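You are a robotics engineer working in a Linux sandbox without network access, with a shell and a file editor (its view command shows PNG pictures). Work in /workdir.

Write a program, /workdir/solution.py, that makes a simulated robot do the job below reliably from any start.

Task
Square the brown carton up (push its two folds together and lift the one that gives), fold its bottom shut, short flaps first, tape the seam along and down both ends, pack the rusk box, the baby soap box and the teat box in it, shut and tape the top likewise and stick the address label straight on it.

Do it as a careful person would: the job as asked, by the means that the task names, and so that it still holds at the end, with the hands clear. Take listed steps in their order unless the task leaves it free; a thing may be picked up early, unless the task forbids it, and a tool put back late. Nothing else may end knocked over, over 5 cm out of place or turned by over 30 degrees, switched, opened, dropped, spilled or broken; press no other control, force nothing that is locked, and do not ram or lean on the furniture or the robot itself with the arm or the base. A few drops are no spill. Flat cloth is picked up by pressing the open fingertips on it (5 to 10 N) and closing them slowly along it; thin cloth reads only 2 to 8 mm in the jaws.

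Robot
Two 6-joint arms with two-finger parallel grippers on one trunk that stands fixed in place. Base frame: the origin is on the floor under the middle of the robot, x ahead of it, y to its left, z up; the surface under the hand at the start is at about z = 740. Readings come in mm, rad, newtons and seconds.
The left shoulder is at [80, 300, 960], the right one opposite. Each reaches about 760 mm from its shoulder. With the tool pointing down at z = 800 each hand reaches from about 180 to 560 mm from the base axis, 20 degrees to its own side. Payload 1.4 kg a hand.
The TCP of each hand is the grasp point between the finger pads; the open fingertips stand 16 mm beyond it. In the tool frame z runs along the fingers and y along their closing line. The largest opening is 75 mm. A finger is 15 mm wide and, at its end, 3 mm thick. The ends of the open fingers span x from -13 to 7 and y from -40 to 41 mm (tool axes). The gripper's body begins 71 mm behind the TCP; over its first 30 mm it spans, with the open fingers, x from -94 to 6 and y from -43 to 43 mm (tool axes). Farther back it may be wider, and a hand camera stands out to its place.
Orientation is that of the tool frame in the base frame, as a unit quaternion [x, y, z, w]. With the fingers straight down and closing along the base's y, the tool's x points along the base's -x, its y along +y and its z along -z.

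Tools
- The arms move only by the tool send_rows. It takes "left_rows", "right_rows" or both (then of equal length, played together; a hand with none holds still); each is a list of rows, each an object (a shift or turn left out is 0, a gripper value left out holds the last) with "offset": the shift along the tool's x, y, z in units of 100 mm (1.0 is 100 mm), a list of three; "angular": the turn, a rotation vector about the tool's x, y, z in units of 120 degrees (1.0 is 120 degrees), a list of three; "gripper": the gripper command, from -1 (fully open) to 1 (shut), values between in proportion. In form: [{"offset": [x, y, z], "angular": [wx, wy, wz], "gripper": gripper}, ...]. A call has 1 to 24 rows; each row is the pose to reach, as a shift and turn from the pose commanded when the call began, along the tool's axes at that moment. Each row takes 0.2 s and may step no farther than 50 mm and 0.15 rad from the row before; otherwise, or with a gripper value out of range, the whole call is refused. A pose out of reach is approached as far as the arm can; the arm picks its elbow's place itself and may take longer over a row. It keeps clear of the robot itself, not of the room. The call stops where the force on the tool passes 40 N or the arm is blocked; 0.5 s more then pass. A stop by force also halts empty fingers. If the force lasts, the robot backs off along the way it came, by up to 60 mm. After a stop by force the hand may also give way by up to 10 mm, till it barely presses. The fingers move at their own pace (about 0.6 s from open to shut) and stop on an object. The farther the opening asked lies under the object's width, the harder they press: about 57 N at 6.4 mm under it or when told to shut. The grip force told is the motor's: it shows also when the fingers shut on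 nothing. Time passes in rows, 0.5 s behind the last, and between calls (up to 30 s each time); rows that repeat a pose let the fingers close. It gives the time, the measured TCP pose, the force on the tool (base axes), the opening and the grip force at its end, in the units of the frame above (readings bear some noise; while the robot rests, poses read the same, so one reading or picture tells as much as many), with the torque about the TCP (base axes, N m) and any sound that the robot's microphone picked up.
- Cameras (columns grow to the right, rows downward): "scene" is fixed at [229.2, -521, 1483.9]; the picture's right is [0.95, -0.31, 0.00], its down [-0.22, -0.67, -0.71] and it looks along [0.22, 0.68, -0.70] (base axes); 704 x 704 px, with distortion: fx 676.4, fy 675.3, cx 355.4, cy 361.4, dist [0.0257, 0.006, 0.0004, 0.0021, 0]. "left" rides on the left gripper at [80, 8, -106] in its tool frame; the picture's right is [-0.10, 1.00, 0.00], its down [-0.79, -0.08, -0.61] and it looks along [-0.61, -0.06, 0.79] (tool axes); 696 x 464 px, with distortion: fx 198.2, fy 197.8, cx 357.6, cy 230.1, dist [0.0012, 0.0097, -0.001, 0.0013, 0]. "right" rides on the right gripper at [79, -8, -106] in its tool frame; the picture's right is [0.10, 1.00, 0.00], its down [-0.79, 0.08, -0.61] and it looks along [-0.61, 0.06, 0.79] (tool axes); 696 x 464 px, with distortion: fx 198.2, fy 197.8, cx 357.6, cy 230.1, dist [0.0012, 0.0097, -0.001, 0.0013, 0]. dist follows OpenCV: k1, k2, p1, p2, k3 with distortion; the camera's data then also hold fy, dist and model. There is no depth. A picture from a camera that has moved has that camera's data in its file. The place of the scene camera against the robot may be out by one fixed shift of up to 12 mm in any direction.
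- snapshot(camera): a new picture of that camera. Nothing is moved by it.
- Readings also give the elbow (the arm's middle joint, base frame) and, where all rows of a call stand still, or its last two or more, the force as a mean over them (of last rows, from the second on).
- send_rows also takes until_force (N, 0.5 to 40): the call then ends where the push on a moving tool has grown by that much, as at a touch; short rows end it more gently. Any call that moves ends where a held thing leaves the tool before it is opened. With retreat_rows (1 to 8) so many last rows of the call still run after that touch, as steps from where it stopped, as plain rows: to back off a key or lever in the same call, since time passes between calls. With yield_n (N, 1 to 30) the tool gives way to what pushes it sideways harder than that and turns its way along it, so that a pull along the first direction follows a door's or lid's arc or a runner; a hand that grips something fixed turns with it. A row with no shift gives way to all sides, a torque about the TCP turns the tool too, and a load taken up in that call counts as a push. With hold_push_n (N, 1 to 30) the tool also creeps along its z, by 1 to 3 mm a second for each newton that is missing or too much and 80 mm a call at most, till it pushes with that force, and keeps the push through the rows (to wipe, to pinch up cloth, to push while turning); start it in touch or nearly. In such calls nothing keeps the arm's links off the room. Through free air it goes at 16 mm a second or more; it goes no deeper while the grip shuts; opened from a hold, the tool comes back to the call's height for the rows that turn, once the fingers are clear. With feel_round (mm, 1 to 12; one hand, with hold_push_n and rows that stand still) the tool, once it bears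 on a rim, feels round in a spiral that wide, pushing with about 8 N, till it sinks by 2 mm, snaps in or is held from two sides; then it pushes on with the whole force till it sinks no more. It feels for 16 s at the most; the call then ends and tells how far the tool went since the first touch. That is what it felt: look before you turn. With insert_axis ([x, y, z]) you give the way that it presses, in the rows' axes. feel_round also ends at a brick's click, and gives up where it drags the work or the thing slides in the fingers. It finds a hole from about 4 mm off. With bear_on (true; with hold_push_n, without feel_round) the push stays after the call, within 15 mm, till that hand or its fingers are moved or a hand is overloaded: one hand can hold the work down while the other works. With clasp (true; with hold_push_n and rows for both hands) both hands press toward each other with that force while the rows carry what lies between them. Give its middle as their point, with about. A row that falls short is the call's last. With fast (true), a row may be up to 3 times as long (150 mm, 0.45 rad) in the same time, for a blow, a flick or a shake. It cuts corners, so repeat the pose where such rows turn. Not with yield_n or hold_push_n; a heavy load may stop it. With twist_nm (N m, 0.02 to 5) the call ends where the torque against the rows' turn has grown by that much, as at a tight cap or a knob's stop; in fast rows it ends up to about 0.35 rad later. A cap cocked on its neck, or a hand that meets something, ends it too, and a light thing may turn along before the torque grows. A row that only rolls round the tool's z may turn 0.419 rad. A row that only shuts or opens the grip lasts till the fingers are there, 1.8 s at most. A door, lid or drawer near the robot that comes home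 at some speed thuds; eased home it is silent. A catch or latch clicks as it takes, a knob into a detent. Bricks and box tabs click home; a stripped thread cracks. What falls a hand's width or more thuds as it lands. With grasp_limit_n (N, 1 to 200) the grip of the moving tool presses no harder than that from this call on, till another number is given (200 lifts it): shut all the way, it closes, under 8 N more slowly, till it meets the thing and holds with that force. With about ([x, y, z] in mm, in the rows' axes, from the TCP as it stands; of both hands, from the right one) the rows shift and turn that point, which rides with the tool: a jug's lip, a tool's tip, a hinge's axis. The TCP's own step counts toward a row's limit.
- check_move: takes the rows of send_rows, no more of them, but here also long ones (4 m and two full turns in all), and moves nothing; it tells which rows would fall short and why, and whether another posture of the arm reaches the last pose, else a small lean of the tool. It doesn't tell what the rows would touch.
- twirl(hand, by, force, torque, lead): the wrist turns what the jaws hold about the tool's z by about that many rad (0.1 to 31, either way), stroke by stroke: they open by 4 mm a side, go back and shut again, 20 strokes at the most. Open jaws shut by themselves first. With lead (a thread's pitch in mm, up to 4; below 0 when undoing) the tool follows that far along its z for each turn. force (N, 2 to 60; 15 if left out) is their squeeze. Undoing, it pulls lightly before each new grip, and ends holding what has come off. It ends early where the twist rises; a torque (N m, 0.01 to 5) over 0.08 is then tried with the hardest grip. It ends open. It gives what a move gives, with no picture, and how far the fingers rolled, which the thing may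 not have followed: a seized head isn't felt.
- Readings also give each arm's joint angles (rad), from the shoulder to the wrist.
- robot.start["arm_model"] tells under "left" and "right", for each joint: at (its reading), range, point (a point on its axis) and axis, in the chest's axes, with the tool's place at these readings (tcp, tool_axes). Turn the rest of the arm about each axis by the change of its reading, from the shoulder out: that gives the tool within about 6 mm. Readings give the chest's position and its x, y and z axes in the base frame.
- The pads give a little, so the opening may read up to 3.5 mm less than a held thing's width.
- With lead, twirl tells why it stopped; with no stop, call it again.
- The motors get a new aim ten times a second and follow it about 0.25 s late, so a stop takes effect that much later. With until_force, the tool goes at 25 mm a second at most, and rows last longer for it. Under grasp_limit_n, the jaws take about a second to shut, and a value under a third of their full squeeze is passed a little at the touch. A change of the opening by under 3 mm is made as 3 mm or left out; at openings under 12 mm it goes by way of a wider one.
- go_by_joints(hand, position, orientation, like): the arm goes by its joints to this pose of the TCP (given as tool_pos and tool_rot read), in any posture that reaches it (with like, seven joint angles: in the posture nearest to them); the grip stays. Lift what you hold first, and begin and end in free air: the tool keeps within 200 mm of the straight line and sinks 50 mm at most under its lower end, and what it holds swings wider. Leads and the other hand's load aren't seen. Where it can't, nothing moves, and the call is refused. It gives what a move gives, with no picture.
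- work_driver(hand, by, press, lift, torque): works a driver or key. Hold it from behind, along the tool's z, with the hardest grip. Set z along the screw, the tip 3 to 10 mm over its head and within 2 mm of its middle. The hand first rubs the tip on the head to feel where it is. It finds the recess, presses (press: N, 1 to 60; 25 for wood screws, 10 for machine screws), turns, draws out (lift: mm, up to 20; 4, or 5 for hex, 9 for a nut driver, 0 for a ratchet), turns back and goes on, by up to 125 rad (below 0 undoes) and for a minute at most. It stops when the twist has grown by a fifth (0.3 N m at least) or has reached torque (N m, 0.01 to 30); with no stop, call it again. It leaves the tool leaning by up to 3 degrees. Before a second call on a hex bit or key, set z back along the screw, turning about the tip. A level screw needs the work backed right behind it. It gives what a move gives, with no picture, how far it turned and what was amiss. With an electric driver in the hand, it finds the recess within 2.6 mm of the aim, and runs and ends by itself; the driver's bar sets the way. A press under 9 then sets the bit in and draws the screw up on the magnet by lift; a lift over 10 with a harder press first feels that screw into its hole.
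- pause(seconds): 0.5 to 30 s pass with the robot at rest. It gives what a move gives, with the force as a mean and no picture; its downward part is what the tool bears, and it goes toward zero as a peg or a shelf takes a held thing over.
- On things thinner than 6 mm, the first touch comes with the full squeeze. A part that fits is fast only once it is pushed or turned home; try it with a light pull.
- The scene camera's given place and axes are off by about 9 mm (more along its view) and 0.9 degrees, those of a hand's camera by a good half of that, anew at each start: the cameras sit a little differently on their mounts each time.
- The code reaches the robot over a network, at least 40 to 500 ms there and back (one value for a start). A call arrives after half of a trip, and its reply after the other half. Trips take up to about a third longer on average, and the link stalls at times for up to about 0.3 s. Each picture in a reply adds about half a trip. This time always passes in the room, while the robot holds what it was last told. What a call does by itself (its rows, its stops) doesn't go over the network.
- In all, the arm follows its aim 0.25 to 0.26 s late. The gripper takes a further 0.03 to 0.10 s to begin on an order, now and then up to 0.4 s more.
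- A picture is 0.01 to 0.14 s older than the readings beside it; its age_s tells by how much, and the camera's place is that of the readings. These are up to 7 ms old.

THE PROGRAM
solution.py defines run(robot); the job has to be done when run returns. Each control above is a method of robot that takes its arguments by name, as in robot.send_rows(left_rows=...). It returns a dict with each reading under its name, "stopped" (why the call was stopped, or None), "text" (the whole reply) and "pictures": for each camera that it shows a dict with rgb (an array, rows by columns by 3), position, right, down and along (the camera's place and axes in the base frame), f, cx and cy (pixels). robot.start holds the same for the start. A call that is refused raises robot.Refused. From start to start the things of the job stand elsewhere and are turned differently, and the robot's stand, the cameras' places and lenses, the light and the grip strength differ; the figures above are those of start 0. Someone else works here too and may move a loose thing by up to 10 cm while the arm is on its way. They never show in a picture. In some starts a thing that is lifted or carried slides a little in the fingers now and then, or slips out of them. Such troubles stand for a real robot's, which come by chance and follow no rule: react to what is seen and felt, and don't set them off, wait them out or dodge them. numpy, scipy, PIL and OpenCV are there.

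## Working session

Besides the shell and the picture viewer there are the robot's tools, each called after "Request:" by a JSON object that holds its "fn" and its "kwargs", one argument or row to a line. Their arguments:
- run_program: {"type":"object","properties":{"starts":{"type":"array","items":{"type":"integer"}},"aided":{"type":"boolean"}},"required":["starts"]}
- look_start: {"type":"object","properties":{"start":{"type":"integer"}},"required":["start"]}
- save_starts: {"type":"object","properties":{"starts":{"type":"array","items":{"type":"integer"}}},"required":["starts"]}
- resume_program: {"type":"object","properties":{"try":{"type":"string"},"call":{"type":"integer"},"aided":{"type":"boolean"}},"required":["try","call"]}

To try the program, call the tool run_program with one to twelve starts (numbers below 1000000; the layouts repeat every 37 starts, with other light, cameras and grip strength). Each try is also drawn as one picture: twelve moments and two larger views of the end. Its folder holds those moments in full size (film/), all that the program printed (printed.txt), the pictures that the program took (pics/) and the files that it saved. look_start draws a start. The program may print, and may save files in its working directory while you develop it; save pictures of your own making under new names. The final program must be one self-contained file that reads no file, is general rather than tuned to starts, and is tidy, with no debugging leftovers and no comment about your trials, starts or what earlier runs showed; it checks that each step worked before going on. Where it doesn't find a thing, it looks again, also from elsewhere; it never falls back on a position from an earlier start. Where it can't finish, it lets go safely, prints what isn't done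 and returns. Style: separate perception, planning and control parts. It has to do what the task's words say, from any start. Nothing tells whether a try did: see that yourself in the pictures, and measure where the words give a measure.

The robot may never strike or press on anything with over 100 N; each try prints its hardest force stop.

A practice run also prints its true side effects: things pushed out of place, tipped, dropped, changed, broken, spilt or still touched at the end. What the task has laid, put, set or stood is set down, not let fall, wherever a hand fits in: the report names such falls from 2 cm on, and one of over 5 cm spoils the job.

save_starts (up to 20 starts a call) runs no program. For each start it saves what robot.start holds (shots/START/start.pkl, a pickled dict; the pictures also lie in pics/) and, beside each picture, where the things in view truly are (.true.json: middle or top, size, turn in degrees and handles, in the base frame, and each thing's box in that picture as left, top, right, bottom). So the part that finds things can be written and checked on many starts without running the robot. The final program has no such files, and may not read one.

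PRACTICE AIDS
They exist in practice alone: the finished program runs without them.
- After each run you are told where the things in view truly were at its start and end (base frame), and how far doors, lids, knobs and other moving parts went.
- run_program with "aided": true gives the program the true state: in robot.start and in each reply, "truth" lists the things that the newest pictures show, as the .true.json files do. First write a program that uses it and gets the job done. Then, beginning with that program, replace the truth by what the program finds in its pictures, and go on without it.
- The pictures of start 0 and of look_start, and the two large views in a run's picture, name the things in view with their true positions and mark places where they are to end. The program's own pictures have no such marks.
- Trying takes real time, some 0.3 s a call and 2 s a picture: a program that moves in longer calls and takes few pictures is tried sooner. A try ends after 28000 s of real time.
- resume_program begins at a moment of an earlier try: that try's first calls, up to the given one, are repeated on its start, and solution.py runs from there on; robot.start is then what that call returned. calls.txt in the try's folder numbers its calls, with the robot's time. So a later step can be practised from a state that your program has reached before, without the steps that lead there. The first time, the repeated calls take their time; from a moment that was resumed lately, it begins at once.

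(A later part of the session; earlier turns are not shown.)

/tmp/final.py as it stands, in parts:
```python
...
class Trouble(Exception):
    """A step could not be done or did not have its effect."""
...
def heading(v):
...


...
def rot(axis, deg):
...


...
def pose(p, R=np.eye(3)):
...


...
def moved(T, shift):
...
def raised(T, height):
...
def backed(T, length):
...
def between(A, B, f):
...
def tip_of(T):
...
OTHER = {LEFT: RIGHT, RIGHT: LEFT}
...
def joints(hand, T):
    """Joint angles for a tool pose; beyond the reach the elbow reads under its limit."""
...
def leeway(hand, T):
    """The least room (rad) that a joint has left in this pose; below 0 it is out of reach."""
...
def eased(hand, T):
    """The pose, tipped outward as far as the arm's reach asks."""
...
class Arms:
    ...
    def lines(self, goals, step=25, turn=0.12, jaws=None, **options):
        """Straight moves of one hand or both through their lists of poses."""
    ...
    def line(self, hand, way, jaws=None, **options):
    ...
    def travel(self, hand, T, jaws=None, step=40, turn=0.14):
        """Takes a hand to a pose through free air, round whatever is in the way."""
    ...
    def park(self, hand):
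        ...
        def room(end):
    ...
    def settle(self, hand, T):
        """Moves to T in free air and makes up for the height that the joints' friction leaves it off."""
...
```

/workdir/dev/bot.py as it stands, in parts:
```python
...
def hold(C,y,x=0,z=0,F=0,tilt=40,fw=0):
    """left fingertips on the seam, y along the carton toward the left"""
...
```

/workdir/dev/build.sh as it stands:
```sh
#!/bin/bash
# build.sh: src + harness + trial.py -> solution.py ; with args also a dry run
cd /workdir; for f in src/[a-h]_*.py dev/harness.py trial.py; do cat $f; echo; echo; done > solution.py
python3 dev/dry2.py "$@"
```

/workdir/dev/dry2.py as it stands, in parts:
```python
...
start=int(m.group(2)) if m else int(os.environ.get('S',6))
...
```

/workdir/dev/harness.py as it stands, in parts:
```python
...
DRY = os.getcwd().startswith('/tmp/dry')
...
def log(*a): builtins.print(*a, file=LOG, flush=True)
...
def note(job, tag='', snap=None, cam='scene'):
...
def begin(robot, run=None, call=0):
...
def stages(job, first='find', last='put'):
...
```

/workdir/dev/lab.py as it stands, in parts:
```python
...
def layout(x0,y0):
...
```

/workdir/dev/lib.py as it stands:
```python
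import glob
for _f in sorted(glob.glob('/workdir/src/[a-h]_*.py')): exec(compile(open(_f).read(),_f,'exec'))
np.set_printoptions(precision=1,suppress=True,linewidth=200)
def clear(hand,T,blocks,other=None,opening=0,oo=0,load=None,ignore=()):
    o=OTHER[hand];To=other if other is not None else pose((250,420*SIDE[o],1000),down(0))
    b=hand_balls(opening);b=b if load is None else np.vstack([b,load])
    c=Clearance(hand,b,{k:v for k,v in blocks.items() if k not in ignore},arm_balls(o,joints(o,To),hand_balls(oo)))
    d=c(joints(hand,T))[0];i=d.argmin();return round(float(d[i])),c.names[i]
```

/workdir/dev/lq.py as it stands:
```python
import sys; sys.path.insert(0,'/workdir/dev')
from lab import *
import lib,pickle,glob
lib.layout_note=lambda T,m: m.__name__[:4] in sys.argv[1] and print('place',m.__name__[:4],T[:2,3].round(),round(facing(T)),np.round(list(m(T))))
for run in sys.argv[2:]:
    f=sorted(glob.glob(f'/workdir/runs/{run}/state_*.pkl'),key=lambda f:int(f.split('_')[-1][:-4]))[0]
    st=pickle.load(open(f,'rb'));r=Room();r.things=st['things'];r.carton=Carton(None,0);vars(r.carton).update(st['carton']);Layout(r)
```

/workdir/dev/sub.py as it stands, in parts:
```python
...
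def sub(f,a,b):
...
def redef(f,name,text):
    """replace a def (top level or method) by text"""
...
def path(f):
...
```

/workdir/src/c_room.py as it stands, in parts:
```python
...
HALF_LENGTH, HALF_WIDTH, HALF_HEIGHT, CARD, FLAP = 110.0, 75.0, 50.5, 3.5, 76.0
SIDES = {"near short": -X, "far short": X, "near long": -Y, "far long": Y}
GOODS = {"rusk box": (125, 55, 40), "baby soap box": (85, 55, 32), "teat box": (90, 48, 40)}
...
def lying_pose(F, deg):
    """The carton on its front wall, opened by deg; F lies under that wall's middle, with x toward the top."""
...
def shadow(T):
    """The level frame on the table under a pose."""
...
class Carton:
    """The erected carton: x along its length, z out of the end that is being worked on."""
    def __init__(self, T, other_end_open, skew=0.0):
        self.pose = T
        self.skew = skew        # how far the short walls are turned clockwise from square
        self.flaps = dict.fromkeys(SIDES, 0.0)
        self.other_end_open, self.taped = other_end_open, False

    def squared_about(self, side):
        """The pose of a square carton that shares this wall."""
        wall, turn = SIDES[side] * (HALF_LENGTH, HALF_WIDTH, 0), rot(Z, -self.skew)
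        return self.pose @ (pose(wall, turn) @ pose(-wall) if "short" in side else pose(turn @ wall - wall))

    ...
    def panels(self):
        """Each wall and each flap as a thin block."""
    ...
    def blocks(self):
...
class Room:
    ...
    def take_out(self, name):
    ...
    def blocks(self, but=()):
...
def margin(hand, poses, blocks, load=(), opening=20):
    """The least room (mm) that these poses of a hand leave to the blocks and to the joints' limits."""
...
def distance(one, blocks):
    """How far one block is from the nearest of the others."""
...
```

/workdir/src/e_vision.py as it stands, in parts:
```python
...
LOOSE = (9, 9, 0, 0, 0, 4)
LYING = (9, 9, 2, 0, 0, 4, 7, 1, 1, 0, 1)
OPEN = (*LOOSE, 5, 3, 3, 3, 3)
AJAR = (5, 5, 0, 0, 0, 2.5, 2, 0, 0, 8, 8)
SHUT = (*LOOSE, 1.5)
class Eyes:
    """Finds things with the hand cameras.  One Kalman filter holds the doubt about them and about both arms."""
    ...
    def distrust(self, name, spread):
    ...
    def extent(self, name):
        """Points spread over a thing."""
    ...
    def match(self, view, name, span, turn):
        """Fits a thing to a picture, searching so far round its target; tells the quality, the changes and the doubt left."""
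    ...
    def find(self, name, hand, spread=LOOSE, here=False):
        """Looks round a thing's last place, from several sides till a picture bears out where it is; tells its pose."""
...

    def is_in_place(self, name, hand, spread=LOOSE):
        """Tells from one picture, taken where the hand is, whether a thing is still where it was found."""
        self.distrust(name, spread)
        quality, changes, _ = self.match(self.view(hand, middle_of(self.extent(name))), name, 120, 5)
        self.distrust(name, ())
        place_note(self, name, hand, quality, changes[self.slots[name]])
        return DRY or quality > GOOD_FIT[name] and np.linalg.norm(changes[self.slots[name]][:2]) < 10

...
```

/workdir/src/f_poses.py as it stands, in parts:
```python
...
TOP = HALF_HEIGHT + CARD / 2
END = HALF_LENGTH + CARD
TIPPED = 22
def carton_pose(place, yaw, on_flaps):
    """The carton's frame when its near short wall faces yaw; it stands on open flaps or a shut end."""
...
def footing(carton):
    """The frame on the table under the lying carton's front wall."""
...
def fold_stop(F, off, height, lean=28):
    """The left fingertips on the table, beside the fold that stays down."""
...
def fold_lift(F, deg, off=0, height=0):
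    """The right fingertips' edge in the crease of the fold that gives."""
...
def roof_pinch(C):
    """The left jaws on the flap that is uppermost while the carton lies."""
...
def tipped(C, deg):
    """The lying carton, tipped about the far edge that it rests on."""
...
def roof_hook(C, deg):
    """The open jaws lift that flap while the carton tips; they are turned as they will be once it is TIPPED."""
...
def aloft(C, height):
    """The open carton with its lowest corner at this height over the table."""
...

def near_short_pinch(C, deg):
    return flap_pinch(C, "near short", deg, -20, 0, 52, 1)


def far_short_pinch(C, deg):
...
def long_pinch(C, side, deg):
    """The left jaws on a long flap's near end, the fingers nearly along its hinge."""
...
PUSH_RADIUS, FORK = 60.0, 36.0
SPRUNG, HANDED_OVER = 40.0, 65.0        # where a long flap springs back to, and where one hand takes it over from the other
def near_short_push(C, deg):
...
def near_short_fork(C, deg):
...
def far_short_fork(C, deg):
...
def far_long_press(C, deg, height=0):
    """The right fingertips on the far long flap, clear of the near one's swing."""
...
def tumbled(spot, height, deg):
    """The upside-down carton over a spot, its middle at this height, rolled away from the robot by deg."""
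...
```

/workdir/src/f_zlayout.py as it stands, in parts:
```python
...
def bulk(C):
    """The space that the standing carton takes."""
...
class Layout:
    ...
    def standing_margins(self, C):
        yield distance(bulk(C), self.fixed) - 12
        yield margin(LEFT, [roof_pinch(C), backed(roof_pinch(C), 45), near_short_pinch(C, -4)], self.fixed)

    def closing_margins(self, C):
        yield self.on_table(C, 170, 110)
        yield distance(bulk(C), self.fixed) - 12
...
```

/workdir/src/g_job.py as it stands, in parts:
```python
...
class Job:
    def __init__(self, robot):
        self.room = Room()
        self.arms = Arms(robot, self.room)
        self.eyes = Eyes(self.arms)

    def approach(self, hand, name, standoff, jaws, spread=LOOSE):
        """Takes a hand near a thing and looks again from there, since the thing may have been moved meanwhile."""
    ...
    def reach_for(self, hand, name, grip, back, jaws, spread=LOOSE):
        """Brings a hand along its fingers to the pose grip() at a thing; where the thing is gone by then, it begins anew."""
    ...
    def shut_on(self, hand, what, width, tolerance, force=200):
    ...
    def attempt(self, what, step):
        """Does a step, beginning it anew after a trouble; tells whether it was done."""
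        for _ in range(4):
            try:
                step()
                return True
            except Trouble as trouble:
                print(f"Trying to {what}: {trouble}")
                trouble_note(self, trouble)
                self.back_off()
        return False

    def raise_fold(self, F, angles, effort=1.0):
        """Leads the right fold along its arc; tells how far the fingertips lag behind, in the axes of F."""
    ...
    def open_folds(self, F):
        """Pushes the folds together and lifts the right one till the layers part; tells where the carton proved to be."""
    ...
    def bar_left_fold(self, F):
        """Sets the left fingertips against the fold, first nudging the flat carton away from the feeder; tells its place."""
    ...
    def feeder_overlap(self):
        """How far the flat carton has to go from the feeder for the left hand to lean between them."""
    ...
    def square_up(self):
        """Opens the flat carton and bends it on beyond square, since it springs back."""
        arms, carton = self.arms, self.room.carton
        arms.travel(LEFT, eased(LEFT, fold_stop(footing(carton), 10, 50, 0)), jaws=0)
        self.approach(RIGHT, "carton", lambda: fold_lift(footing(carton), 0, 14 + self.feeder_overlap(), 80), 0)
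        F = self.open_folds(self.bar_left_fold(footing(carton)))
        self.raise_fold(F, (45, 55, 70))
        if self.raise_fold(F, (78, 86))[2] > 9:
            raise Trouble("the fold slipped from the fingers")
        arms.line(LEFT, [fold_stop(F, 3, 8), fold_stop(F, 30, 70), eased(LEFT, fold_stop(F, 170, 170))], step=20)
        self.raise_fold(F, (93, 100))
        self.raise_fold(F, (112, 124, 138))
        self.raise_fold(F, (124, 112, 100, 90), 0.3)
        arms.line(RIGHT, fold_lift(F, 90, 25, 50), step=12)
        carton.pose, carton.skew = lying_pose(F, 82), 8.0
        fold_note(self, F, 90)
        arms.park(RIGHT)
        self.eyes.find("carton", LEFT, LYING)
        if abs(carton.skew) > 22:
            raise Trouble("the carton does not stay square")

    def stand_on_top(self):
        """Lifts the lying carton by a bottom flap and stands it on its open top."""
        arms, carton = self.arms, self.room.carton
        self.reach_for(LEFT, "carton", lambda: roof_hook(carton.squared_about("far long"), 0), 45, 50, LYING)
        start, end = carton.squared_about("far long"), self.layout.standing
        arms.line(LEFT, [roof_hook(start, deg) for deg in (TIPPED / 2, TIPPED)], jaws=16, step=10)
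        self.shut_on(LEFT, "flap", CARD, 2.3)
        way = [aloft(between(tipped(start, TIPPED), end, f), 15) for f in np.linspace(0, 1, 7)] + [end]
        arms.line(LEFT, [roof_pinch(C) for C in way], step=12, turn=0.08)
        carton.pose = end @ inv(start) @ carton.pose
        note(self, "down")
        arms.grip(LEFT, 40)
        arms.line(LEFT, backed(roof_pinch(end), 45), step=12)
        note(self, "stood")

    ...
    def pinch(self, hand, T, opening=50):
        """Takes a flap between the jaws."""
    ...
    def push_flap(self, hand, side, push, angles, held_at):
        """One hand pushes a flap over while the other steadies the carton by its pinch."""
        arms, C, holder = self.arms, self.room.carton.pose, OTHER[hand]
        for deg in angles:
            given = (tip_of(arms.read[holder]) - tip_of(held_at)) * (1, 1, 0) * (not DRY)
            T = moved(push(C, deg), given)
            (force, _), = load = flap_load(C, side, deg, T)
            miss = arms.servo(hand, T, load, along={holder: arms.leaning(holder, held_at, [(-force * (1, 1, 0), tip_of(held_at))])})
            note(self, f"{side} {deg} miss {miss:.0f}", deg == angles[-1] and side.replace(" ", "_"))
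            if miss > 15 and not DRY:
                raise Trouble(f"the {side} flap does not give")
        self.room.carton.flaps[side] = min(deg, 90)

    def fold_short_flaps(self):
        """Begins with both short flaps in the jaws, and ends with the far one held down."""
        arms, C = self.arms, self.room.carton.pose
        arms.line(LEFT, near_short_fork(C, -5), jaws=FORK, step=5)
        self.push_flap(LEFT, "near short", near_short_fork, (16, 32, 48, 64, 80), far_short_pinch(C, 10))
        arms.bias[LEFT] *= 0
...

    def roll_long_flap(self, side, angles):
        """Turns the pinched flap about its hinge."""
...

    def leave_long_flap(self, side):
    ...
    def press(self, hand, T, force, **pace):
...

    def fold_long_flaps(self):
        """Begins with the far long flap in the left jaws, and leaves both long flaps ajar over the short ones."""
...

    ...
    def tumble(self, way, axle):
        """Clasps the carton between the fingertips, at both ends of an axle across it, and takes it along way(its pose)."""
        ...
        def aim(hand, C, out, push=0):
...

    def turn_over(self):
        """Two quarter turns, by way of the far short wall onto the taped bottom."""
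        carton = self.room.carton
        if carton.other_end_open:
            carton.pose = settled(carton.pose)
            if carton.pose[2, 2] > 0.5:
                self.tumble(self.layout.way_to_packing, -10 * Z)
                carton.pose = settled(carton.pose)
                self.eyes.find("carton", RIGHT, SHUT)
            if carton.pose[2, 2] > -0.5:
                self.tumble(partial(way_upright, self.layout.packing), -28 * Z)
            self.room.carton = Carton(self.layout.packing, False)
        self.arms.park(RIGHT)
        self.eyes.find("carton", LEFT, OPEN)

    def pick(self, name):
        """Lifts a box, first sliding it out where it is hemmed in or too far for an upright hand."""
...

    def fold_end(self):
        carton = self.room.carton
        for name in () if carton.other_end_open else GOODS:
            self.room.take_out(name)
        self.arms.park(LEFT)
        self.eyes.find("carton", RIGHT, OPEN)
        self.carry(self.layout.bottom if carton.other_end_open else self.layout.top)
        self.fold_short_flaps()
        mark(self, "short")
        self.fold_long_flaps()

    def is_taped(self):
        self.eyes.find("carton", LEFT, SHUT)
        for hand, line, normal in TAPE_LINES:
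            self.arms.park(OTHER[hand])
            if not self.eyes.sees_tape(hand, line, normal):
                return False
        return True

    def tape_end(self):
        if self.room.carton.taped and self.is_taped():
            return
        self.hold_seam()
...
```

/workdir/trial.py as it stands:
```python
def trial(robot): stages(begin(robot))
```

```bash
cd /workdir; grep -h "far short 90 miss\|near short 163 miss\|near short 80 miss" runs/09[2-5]*/log.txt | awk '{print $2,$4,$6}' | sort | uniq -c | awk '{printf "%s%s:%s×%s ",$2,$3,$4,$1}'; echo; grep -h "short [0-9]* miss" runs/09[2-5]*/log.txt | awk '$6>7{print $2,$4,$6}' | sort | uniq -c | awk '{printf "%s%s:%s×%s ",$2,$3,$4,$1}'; echo; grep -h "\] \(far\|near\) long [0-9]" runs/09[2-5]*/log.txt | grep -o "Le\[[^]]*\]" | python3 -c "
import sys,numpy as np
print(np.sort([round(np.linalg.norm(eval(l[2:]))) for l in sys.stdin])[-12:])"
python3 - <<'EOF'
import sys; sys.path.insert(0,'/workdir/dev')
from sub import *
sub('f','''def near_short_pinch(C, deg):''','''def way_onto_top(start, end):
    return [aloft(between(tipped(start, TIPPED), end, f), 15) for f in np.linspace(0, 1, 13)] + [end]


def near_short_pinch(C, deg):''')
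sub('g','''        way = [aloft(between(tipped(start, TIPPED), end, f), 15) for f in np.linspace(0, 1, 7)] + [end]
        arms.line(LEFT, [roof_pinch(C) for C in way], step=12, turn=0.08)
''','''        arms.line(LEFT, [roof_pinch(C) for C in way_onto_top(start, end)], step=12, turn=0.08)
''')
sub('fz','''        yield distance(bulk(C), self.fixed) - 12
        yield margin(LEFT, [roof_pinch(C)''','''        yield distance(bulk(C), self.fixed) - 12
        swept = [Carton(stage, True).blocks()["carton"] for stage in way_onto_top(lying_pose(self.flat, 90), C)]
        yield from (distance(self.fixed[name], dict(enumerate(swept))) - 6 for name in ("feeder", "label"))
        yield margin(LEFT, [roof_pinch(C)''')
sub('c','''        self.flaps = dict.fromkeys(SIDES, 0.0)
''','''        self.flaps = dict.fromkeys(SIDES, 0.0)
        self.creased = {}       # the angles that bent flaps spring back to
''')
sub('c','''    def squared_about(self, side):''','''    def bend(self, side, deg):
        self.flaps[side] = min(deg, 90)
        self.creased[side] = max(self.creased.get(side, 0), 0.52 * deg)

    def squared_about(self, side):''')
redef('g','carry','''
    def hold_far_short_flap(self, goal, drag):
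        """Pinches the far short flap, and drags the carton to the goal by it if need be."""
        arms, carton = self.arms, self.room.carton
        self.reach_for(RIGHT, "carton", lambda: far_short_pinch(carton.squared_about("far short"), carton.flaps["far short"]), 45, 50, OPEN)
        self.shut_on(RIGHT, "flap", CARD, 2.3)
        if drag:
            way = [between(carton.pose, goal, f) for f in np.linspace(0, 1, 6)]
            arms.line(RIGHT, [far_short_pinch(C, carton.flaps["far short"]) for C in way], step=12, turn=0.07)
            carton.pose = goal
            note(self, "dragged")
            self.eyes.find("carton", LEFT, OPEN)

    def carry(self, goal):
        """Takes the carton by the near short flap as well, pulls it square and sets it down, keeping hold."""
        carton = self.room.carton
        self.pinch(LEFT, near_short_pinch(carton.squared_about("near short"), carton.flaps["near short"]))
        note(self, "pinched")
        way = [raised(between(carton.pose, goal, f), 8) for f in np.linspace(0, 1, 6)] + [goal]
        self.arms.lines({LEFT: [*map(near_short_pinch, way, np.linspace(carton.flaps["near short"], -10, len(way)))],
                         RIGHT: [*map(far_short_pinch, way, np.linspace(carton.flaps["far short"], 10, len(way)))]}, step=12, turn=0.07)
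        carton.pose, carton.skew, carton.flaps["far short"] = goal, 0.0, 10
        note(self, "carried", "carried")
''')
sub('g','''            if miss > 15 and not DRY:
                raise Trouble(f"the {side} flap does not give")
        self.room.carton.flaps[side] = min(deg, 90)
''','''            if miss > (9 if deg == angles[-1] else 15) and not DRY:
                raise Trouble(f"the {side} flap does not give")
            self.room.carton.bend(side, deg)
''')
redef('g','fold_short_flaps','''
    def fold_near_short_flap(self):
        """Begins with both short flaps in the jaws, and bends the near one so far in that it stays shut."""
        arms, C = self.arms, self.room.carton.pose
        arms.line(LEFT, near_short_fork(C, -5), jaws=FORK, step=5)
        self.push_flap(LEFT, "near short", near_short_fork, (16, 32, 48, 64, 80), far_short_pinch(C, 10))
        arms.bias[LEFT] *= 0
        arms.line(LEFT, moved(near_short_fork(C, 82), -C[:3, 0] * FORK / 3), step=5)
        arms.line(LEFT, near_short_push(C, 84), jaws=0, turn=0.12)
        note(self, "shut")
        self.push_flap(LEFT, "near short", near_short_push, (100, 130, 163), far_short_pinch(C, 10))
        arms.line(LEFT, [near_short_push(C, deg) for deg in (140, 115, 90, 60)], step=12, turn=0.1)

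    def fold_far_flaps(self):
        """Begins with the far short flap in the right jaws; folds it, and the far long flap over it."""
        arms, C, flaps = self.arms, self.room.carton.pose, self.room.carton.flaps
        self.pinch(LEFT, long_pinch(C, "far long", flaps["far long"]))
        note(self, "pinched")
        self.roll_long_flap("far long", 0)
        arms.line(RIGHT, far_short_fork(C, flaps["far short"] - 2), jaws=FORK, step=5)
        angles = [deg for deg in (20, 36, 54, 72, 90) if deg > flaps["far short"]]
        self.push_flap(RIGHT, "far short", far_short_fork, angles, long_pinch(C, "far long", 0))
        arms.bias[LEFT] *= 0
        self.roll_long_flap("far long", 58)
        T = far_short_fork(C, 90)
        arms.line(RIGHT, [raised(T, 12), moved(T, Z * 45 - C[:3, 1] * 15), moved(T, Z * 70 - C[:3, 1] * 20)], step=12)
        self.roll_long_flap("far long", HANDED_OVER)
        self.hold_far_long_flap()
        self.leave_long_flap("far long")
''')
redef('g','roll_long_flap','''
    def roll_long_flap(self, side, goal):
        """Turns the pinched flap about its hinge."""
        arms, carton = self.arms, self.room.carton
        arms.line(LEFT, [long_pinch(carton.pose, side, deg) for deg in np.linspace(carton.flaps[side], goal, 5)[1:]], turn=0.08)
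        note(self, f"{side} {goal}")
        if np.linalg.norm(tip_of(arms.read[LEFT]) - tip_of(arms.aim[LEFT])) > 24:
            raise Trouble(f"the {side} flap does not give")
        carton.bend(side, goal)
''')
redef('g','fold_long_flaps','''
    def hold_far_long_flap(self):
        C = self.room.carton.pose
        self.arms.travel(RIGHT, far_long_press(C, HANDED_OVER, 30), jaws=0)
        self.press(RIGHT, far_long_press(C, HANDED_OVER), 6)
        note(self, "pressed")

    def fold_near_long_flap(self):
        """Begins with the right fingertips on the far long flap, and leaves both long flaps ajar over the short ones."""
        carton, C = self.room.carton, self.room.carton.pose
        self.press(RIGHT, far_long_press(C, 90), 10)
        carton.bend("far long", 90)
        self.pinch(LEFT, long_pinch(C, "near long", carton.flaps["near long"]))
        note(self, "pinched")
        self.roll_long_flap("near long", 80)
        self.roll_long_flap("near long", SPRUNG)
        self.leave_long_flap("near long")
        self.arms.line(RIGHT, [far_long_press(C, deg) for deg in (75, 60, 45)] + [far_long_press(C, 45, 45)], step=10)
        carton.flaps["far long"] = 45
''')
redef('g','fold_end','''
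    def fold_end(self):
        """Folds the flaps that are not folded yet."""
        carton = self.room.carton
        goal = self.layout.bottom if carton.other_end_open else self.layout.top
        for name in () if carton.other_end_open else GOODS:
            self.room.take_out(name)
        carton.flaps.update(carton.creased)
        for hand in (RIGHT, LEFT, RIGHT) if carton.creased else (RIGHT,):
            self.arms.park(OTHER[hand])
            self.eyes.find("carton", hand, BENT if carton.creased else OPEN)
        if carton.flaps["far long"] < 20:
            near_is_open = carton.flaps["near short"] < 55
            self.hold_far_short_flap(goal, not (carton.other_end_open and near_is_open))
            if near_is_open:
                self.carry(goal)
                self.fold_near_short_flap()
            self.fold_far_flaps()
        else:
            self.hold_far_long_flap()
        self.fold_near_long_flap()
''')
sub('e','''AJAR = (''','''BENT = (*LOOSE, 4, 9, 9, 9, 9)
AJAR = (''')
EOF
python3 dev/lq.py stan 095_start1 095_start15 095_start18 093_start33 095_start14; S=1 dev/build.sh | grep "TROUB\|FAIL\|dry t\|^!" | cut -c1-160; for s in 14 17; do grep -n "fold_\|push_flap\|roll_long\|carry\|pinch" runs/095_start$s/who.txt | awk '{split($1,a,":");split($4,b,":"); if(b[1]!=l)printf "%s %s, ",a[2],b[1]; l=b[1]}'; echo; done
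```

```text
far90:0×1 far90:1×10 far90:11×1 far90:2×17 far90:3×11 far90:4×1 far90:5×2 far90:6×1 near163:1×1 near163:2×30 near163:3×14 near80:1×8 near80:2×18 near80:3×17 near80:4×2 
far72:8×1 far90:11×1 
[ 5  6  6  6  6  7  8  8 10 18 31 34]
place stan [ 397. -150.] 128 [ 19. -12. -13.  -7.]
place stan [ 397. -150.] 128 [ 18. -13. -15.  -7.]
place stan [ 397. -150.] 128 [ 16. -13. -15.  -7.]
place stan [435. -60.] 138 [ 35.  -5. -12.  14.]
place stan [435. -45.] 138 [60. 19. 40. 18.]
! let_go:1681 {'m': 0.14, 'l:rusk box': -18, 'l:baby soap box': -14, 'l:teat box': -14}
! set_down:1688 {'m': 0.14, 'l:rusk box': -5, 'l:baby soap box': -5}
! stand_on_top:1835 {'m': -0.24}
! stand_on_top:1838 {'m': -0.17}
! stand_on_top:1839 {'m': -0.18}
! shut_on:1663 {'m': 0.0}
! fold_end:2127 {'m': 0.02}
! pinch:1868 {'m': 0.0}
! carry:1860 {'m': -0.13}
! roll_tape:1981 {'m': 0.14, 'r:other arm': -11}
! roll_over_edge:1995 {'m': 0.36, 'r:other arm': -17}
! tape_seam:2033 {'m': 0.17, 'r:other arm': -26}
! tape_seam:2036 {'m': 0.73, 'l:other arm': -17}
! set_down:1685 {'m': 0.24, 'r:other arm': -8}
! stow:2108 {'m': 0.33, 'l:rusk box': 2}
! stow:2111 {'m': 0.17, 'l:rusk box': -5, 'l:baby soap box': -5, 'l:teat box': -2}
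! take_label:2170 {'m': 0.43, 'l:label': 0}
! lay_label:2182 {'m': 0.46, 'l:other arm': 6}
dry t 1054 cpu 78.2
114 fold_end, 119 reach_for, 121 shut_on, 122 pinch, 124 shut_on, 125 carry, 127 fold_short_flaps, 128 push_flap, 135 fold_short_flaps, 137 push_flap, 143 fold_short_flaps, 144 pinch, 146 shut_on, 147 fold_short_flaps, 148 push_flap, 156 roll_long_flap, 157 fold_long_flaps, 158 roll_long_flap, 159 fold_long_flaps, 161 press, 162 leave_long_flap, 165 press, 166 pinch, 168 shut_on, 169 roll_long_flap, 172 leave_long_flap, 175 fold_long_flaps, 346 fold_end, 352 reach_for, 354 shut_on, 355 carry, 358 pinch, 360 shut_on, 361 carry, 363 fold_short_flaps, 364 push_flap, 371 fold_short_flaps, 373 push_flap, 378 fold_short_flaps, 379 pinch, 381 shut_on, 382 fold_short_flaps, 383 push_flap, 391 roll_long_flap, 392 fold_long_flaps, 393 roll_long_flap, 394 fold_long_flaps, 395 press, 396 leave_long_flap, 399 press, 400 pinch, 402 shut_on, 403 roll_long_flap, 406 leave_long_flap, 409 fold_long_flaps, 
99 fold_end, 106 reach_for, 108 shut_on, 109 pinch, 111 shut_on, 112 carry, 114 fold_short_flaps, 115 push_flap, 122 fold_short_flaps, 124 push_flap, 130 fold_short_flaps, 131 pinch, 133 shut_on, 134 fold_short_flaps, 135 push_flap, 143 roll_long_flap, 144 fold_long_flaps, 145 roll_long_flap, 146 fold_long_flaps, 147 press, 148 leave_long_flap, 151 press, 152 pinch, 154 shut_on, 155 roll_long_flap, 158 leave_long_flap, 161 fold_long_flaps, 339 fold_end, 346 reach_for, 348 shut_on, 349 carry, 352 pinch, 354 shut_on, 355 carry, 357 fold_short_flaps, 358 push_flap, 365 fold_short_flaps, 367 push_flap, 373 fold_short_flaps, 374 pinch, 376 shut_on, 377 fold_short_flaps, 378 push_flap, 385 roll_long_flap, 386 fold_long_flaps, 387 roll_long_flap, 388 fold_long_flaps, 389 press, 390 leave_long_flap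, 393 press, 394 pinch, 396 shut_on, 397 roll_long_flap, 400 leave_long_flap, 403 fold_long_flaps, 
```

```bash
cd /workdir; python3 - <<'EOF'
import sys; sys.path.insert(0,'/workdir/dev')
from sub import *
sub('fz','''        swept = [Carton(stage, True).blocks()["carton"] for stage in way_onto_top(lying_pose(self.flat, 90), C)]
        yield from (distance(self.fixed[name], dict(enumerate(swept))) - 6 for name in ("feeder", "label"))
        yield margin(LEFT, [roof_pinch(C), backed(roof_pinch(C), 45), near_short_pinch(C, -4)], self.fixed)
''','''        yield margin(LEFT, [roof_pinch(C), backed(roof_pinch(C), 45), near_short_pinch(C, -4)], self.fixed)
        swept = [panel for stage in way_onto_top(lying_pose(self.flat, 90), C) for panel in Carton(stage, True).panels()]
        yield from (distance(self.fixed[name], dict(enumerate(swept))) for name in ("feeder", "label"))
''')
EOF
time python3 dev/lq.py stan,open 095_start1 095_start15 093_start33
```

```text
place open [355. -45.] 180 [36. 22. 18. 31.]
place stan [ 352. -150.] 123 [44. 12. 15. 16.]
place open [355. -45.] 180 [39. 20. 17. 31.]
place stan [ 352. -150.] 123 [44. 12. 14. 15.]
place open [430. -75.] 175 [17. 22. 58. 45.]
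place stan [420. -60.] 138 [45. 15. 17. 13.]
real	0m46.435s
user	0m47.541s
sys	0m0.195s
```

```bash
cd /workdir; grep -H "left the tool" runs/*/who.txt | awk '{split($1,a,"/"); split($4,b,":"); split($5,c,":"); printf "%s t%s %s/%s; ", a[2], $2, b[1], c[1]}' | sed 's/_start/_/g'; echo; ls -d runs/*/ | wc -l; grep -l "== pack the teat" runs/*/log.txt | sed 's/.*start//; s/\/.*//' | sort -n | uniq | tr '\n' ' '
```

```text
086_10 t348 take_gun/tape_end; 087_11 t225 set_down/move_gun; 087_11 t476 take/pick; 087_11 t934 take/pick; 092_33 t800 pick/pack; 092_33 t824 pick/pack; 094_45 t996 set_down/move_gun; 094_45 t1025 move_gun/attempt; 095_14 t197 move_gun/attempt; 095_19 t968 set_down/move_gun; 
150
0 1 2 3 5 10 11 14 15 17 18 19 20 21 22 33 44 45 49 50 
```

```bash
cd /workdir; python3 - <<'EOF'
import sys; sys.path.insert(0,'/workdir/dev')
from sub import *
sub('e','''    def is_in_place(self,''','''    def tell_apart(self, states):
        """Takes the carton to be in that one of these states (pose, skew) which best fits a few pictures."""
        def quality(state):
            carton.pose, carton.skew = state
            return sum(self.match(view, "carton", 160, 40)[0] for view in views)

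        carton, views = self.room.carton, list(self.views(LEFT, self.extent("carton"), "carton", 3))
        self.distrust("carton", LYING)
        log('apart', [round(100 * quality(state)) for state in states])
        carton.pose, carton.skew = max(states, key=quality)
        self.find("carton", LEFT, LYING if abs(carton.skew) > 5 else SHUT)

    def is_in_place(self,''')
redef('f','settled','''
def settled(C, quarters):
    """How the carton on these ways comes to rest after so many quarter turns."""
    return tumbled(pose(C[:3, 3], rot(Z, heading(C[:3, 1]) - 90)), (HALF_HEIGHT + FLAP, END, TOP)[quarters], 90 * quarters)
''')
redef('g','turn_over','''
    def turn_over(self):
        """Two quarter turns, by way of the far short wall onto the taped bottom."""
        carton = self.room.carton
        if self.is_retry:
            self.eyes.tell_apart([(settled(carton.pose, quarters), 0.0) for quarters in range(3)])
        if carton.pose[2, 2] > 0.5:
            self.tumble(self.layout.way_to_packing, -10 * Z)
            carton.pose = settled(carton.pose, 1)
            self.eyes.find("carton", RIGHT, SHUT)
        if carton.pose[2, 2] > -0.5:
            self.tumble(partial(way_upright, self.layout.packing), -28 * Z)
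            carton.pose = settled(carton.pose, 2)
        self.arms.park(RIGHT)
        self.room.carton = Carton(self.eyes.find("carton", LEFT, SHUT) @ pose((0, 0, 0), rot(Y, 180)), False)
''')
sub('g','''        self.eyes = Eyes(self.arms)
''','''        self.eyes = Eyes(self.arms)
        self.layout, self.is_retry = None, False
''')
sub('g','''        for _ in range(4):
            try:
                step()
''','''        for count in range(4):
            self.is_retry = count > 0
            try:
                step()
''')
sub('g','''        for hand in (RIGHT, LEFT, RIGHT) if carton.creased else (RIGHT,):
            self.arms.park(OTHER[hand])
            self.eyes.find("carton", hand, BENT if carton.creased else OPEN)
''','''        for hand in (RIGHT, LEFT, RIGHT) if self.is_retry else (RIGHT,):
            self.arms.park(OTHER[hand])
            self.eyes.find("carton", hand, BENT if self.is_retry else OPEN)
''')
sub('g','''        arms.travel(LEFT, eased(LEFT, fold_stop(footing(carton), 10, 50, 0)), jaws=0)
        self.approach(RIGHT, "carton", lambda: fold_lift(footing(carton), 0, 14 + self.feeder_overlap(), 80), 0)
        F = self.open_folds(self.bar_left_fold(footing(carton)))
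        self.raise_fold(F, (45, 55, 70))
''','''        if carton.skew < 80:
            self.eyes.tell_apart([(lying_pose(shadow(footing(carton)), deg), 90 - deg) for deg in range(2, 83, 10)])
        ajar = 88 - carton.skew
        arms.travel(LEFT, eased(LEFT, fold_stop(footing(carton), 10, 50, 0)), jaws=0)
        self.approach(RIGHT, "carton", lambda: fold_lift(footing(carton), ajar, 14 + self.feeder_overlap(), 80), 0)
        F = self.bar_left_fold(footing(carton))
        if ajar < 12:
            F, ajar = self.open_folds(F), 45
        else:
            arms.settle(RIGHT, fold_lift(F, ajar, 12))
        carton.pose, carton.skew = lying_pose(F, 50), 40.0
        self.raise_fold(F, np.linspace(ajar, 70, 5))
''')
sub('g','''        arms, carton = self.arms, self.room.carton
        self.reach_for(LEFT, "carton", lambda: roof_hook(''','''        arms, carton = self.arms, self.room.carton
        if self.is_retry:
            self.eyes.tell_apart([(carton.pose, carton.skew), (self.layout.standing, carton.skew)])
            if carton.pose[2, 2] > 0.5:
                return
        self.reach_for(LEFT, "carton", lambda: roof_hook(''')
EOF
cat > trial.py <<'EOF'
def trial(robot):
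    job = begin(robot); g = globals()
    A = robot.start['truth'] and [t for t in robot.start['truth'] if t['name'] == 'baby soap box'][0]['centre'][0] < 420
    plan = ['70', 'stood', 'near short 48', 'far long 0', 'far short 72', 'clasp#6', 'far long 58', 'pressed', 'near long 80'] if A else ['86', 'far long 58', 'pressed', 'near long 80', 'clasp#5', 'carried', 'near short 130', 'far short 90']
    count = [0]
    def hook(name, at):
        f = g[name]
        def h(*a, **k):
            f(*a, **k)
            if plan and not DRY and str(a[at]).startswith(plan[0].split('#')[0]):
                count[0] += 1
                if count[0] >= int((plan[0] + '#1').split('#')[1]): count[0] = 0; raise Trouble('injected ' + plan.pop(0))
        g[name] = h
    hook('note', 1); hook('fold_note', 2)
    stages(job, last='tape the top')
EOF
cp trial.py dev/inject.py; S=1 dev/build.sh | grep "TROUB\|FAIL\|dry t\|^!" | grep -v "stow\|box"| cut -c1-160
```

```text
! stand_on_top:1860 {'m': -0.04}
! carry:1885 {'m': 0.0}
! roll_tape:2006 {'m': 0.14, 'r:other arm': -11}
! roll_over_edge:2020 {'m': 0.36, 'r:other arm': -17}
! tape_seam:2058 {'m': 0.17, 'r:other arm': -26}
! tape_seam:2061 {'m': 0.73, 'l:other arm': -17}
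! set_down:1697 {'m': 0.36, 'r:other arm': -14}
dry t 933 cpu 44.2
```

```bash
cd /workdir; cat > /tmp/x.py <<'EOF'
import sys; sys.path.insert(0,'/workdir/dev')
from lab import *
for flat,p in (((355,-45),(352,-150,123)),((355,-45),(382,-135,123)),((355,-45),(352,-100,123)),((486,-45),(435,-45,138)),((486,-120),(435,-45,138))):
    W=way_onto_top(lying_pose(pose((*flat,740)),90),carton_pose(p[:2],p[2],True));m=[leeway(LEFT,roof_pinch(C)) for C in W];i=np.argmin(m)
    print(flat,p,np.round(120*np.array(m)).astype(int),np.degrees(joints(LEFT,roof_pinch(W[i]))).round())
EOF
python3 /tmp/x.py;  python3 - <<'EOF'
import sys; sys.path.insert(0,'/workdir/dev')
from sub import *
redef('fz','standing_margins','''
    def standing_margins(self, C):
        yield distance(bulk(C), self.fixed) - 12
        yield margin(LEFT, [backed(roof_pinch(C), 45), near_short_pinch(C, -4)], self.fixed)
        way = way_onto_top(lying_pose(self.flat, 90), C)
        yield margin(LEFT, [*map(roof_pinch, way[2:])], self.fixed) + 6
        swept = dict(enumerate(panel for stage in way for panel in Carton(stage, True).panels()))
        yield from (distance(self.fixed[name], swept) for name in ("feeder", "label"))
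''')
EOF
python3 dev/lq.py stan 095_start1 093_start33 095_start14 095_start19 095_start21
```

```text
(355, -45) (352, -150, 123) [ 83 102 116 121 128 122 106  92  79  68  58  50  43  54] [48. 48. 34. 68. 86. -8.]
(355, -45) (382, -135, 123) [ 83 102 118 124 131 123 108  93  80  67  55  41  -1  39] [ 44.  59.  13.  78.  84. -11.]
(355, -45) (352, -100, 123) [ 83 100 117 123 130 125 110  98  87  78  71  66  63  71] [ 44.  35.  58.  58.  83. -12.]
(486, -45) (435, -45, 138) [ 96 110 125 138 147 129 112  97  84  74  67  62  60  69] [33. 37. 54. 59. 86. -8.]
(486, -120) (435, -45, 138) [101 116 130 136 134 120 103  89  78  69  63  60  60  69] [33. 37. 54. 59. 86. -8.]
place stan [ 352. -150.] 123 [44. 12. 49. 15. 16.]
place stan [420. -60.] 138 [45. 15. 68. 17. 13.]
place stan [435. -45.] 138 [60. 18. 66. 27. 49.]
place stan [435. -45.] 138 [118.  18.  66.  70.  83.]
place stan [435. -45.] 138 [118.  18.  66.  46.  54.]
```

```bash
cd /workdir && ls && cat trial.py && cat dev/build.sh && ls runs | tail -3
```

```text
dev
m.png
m1.png
m2.png
pics
runs
shots
solution.py
src
start0
trial.py
def trial(robot):
    job = begin(robot); g = globals()
    A = robot.start['truth'] and [t for t in robot.start['truth'] if t['name'] == 'baby soap box'][0]['centre'][0] < 420
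    plan = ['70', 'stood', 'near short 48', 'far long 0', 'far short 72', 'clasp#6', 'far long 58', 'pressed', 'near long 80'] if A else ['86', 'far long 58', 'pressed', 'near long 80', 'clasp#5', 'carried', 'near short 130', 'far short 90']
    count = [0]
    def hook(name, at):
        f = g[name]
        def h(*a, **k):
            f(*a, **k)
            if plan and not DRY and str(a[at]).startswith(plan[0].split('#')[0]):
                count[0] += 1
                if count[0] >= int((plan[0] + '#1').split('#')[1]): count[0] = 0; raise Trouble('injected ' + plan.pop(0))
        g[name] = h
    hook('note', 1); hook('fold_note', 2)
    stages(job, last='tape the top')
#!/bin/bash
# build.sh: src + harness + trial.py -> solution.py ; with args also a dry run
cd /workdir; for f in src/[a-h]_*.py dev/harness.py trial.py; do cat $f; echo; echo; done > solution.py
python3 dev/dry2.py "$@"
095_start19
095_start21
095_start22
```

```bash
cd /workdir && dev/build.sh 2>&1 | tail -8; cat src/h_run.py
```

```text
! let_go:1695 {'m': 0.39, 'l:rusk box': -9, 'l:baby soap box': -13, 'l:teat box': -14}
! carry:1887 {'m': 0.03}
! roll_tape:2008 {'m': 0.11, 'r:other arm': 3}
! roll_over_edge:2022 {'m': 0.37, 'r:other arm': -2}
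! tape_seam:2060 {'m': 0.14, 'r:other arm': 6}
! stow:2135 {'m': 0.33, 'l:rusk box': 2}
! stow:2138 {'m': 0.17, 'l:rusk box': -5, 'l:baby soap box': -5, 'l:teat box': -2}
dry t 857 cpu 15.5
def steps_of(job):
    return {"find the things": job.survey,
            "make room": job.make_room,
            "square the carton up": job.square_up,
            "stand it on its top": job.stand_on_top,
            "fetch the tape gun": lambda: job.move_gun(job.layout.gun_rest),
            "fold the bottom": job.fold_end,
            "tape the bottom": job.tape_end,
            "turn the carton over": job.turn_over,
            **{f"pack the {name}": partial(job.pack, name) for name in GOODS},
            "fold the top": job.fold_end,
            "tape the top": job.tape_end,
            "take the label": job.take_label,
            "stick the label on": job.stick_label,
            "put the tape gun back": lambda: job.move_gun(job.layout.gun_home)}


def run(robot):
    job = Job(robot)
    to_do = steps_of(job)
    for what in list(to_do):
        if not job.attempt(what, to_do[what]):
            print("Not done: " + ", ".join(to_do))
            return
        del to_do[what]
    print("The carton is packed, taped and labelled.")
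```

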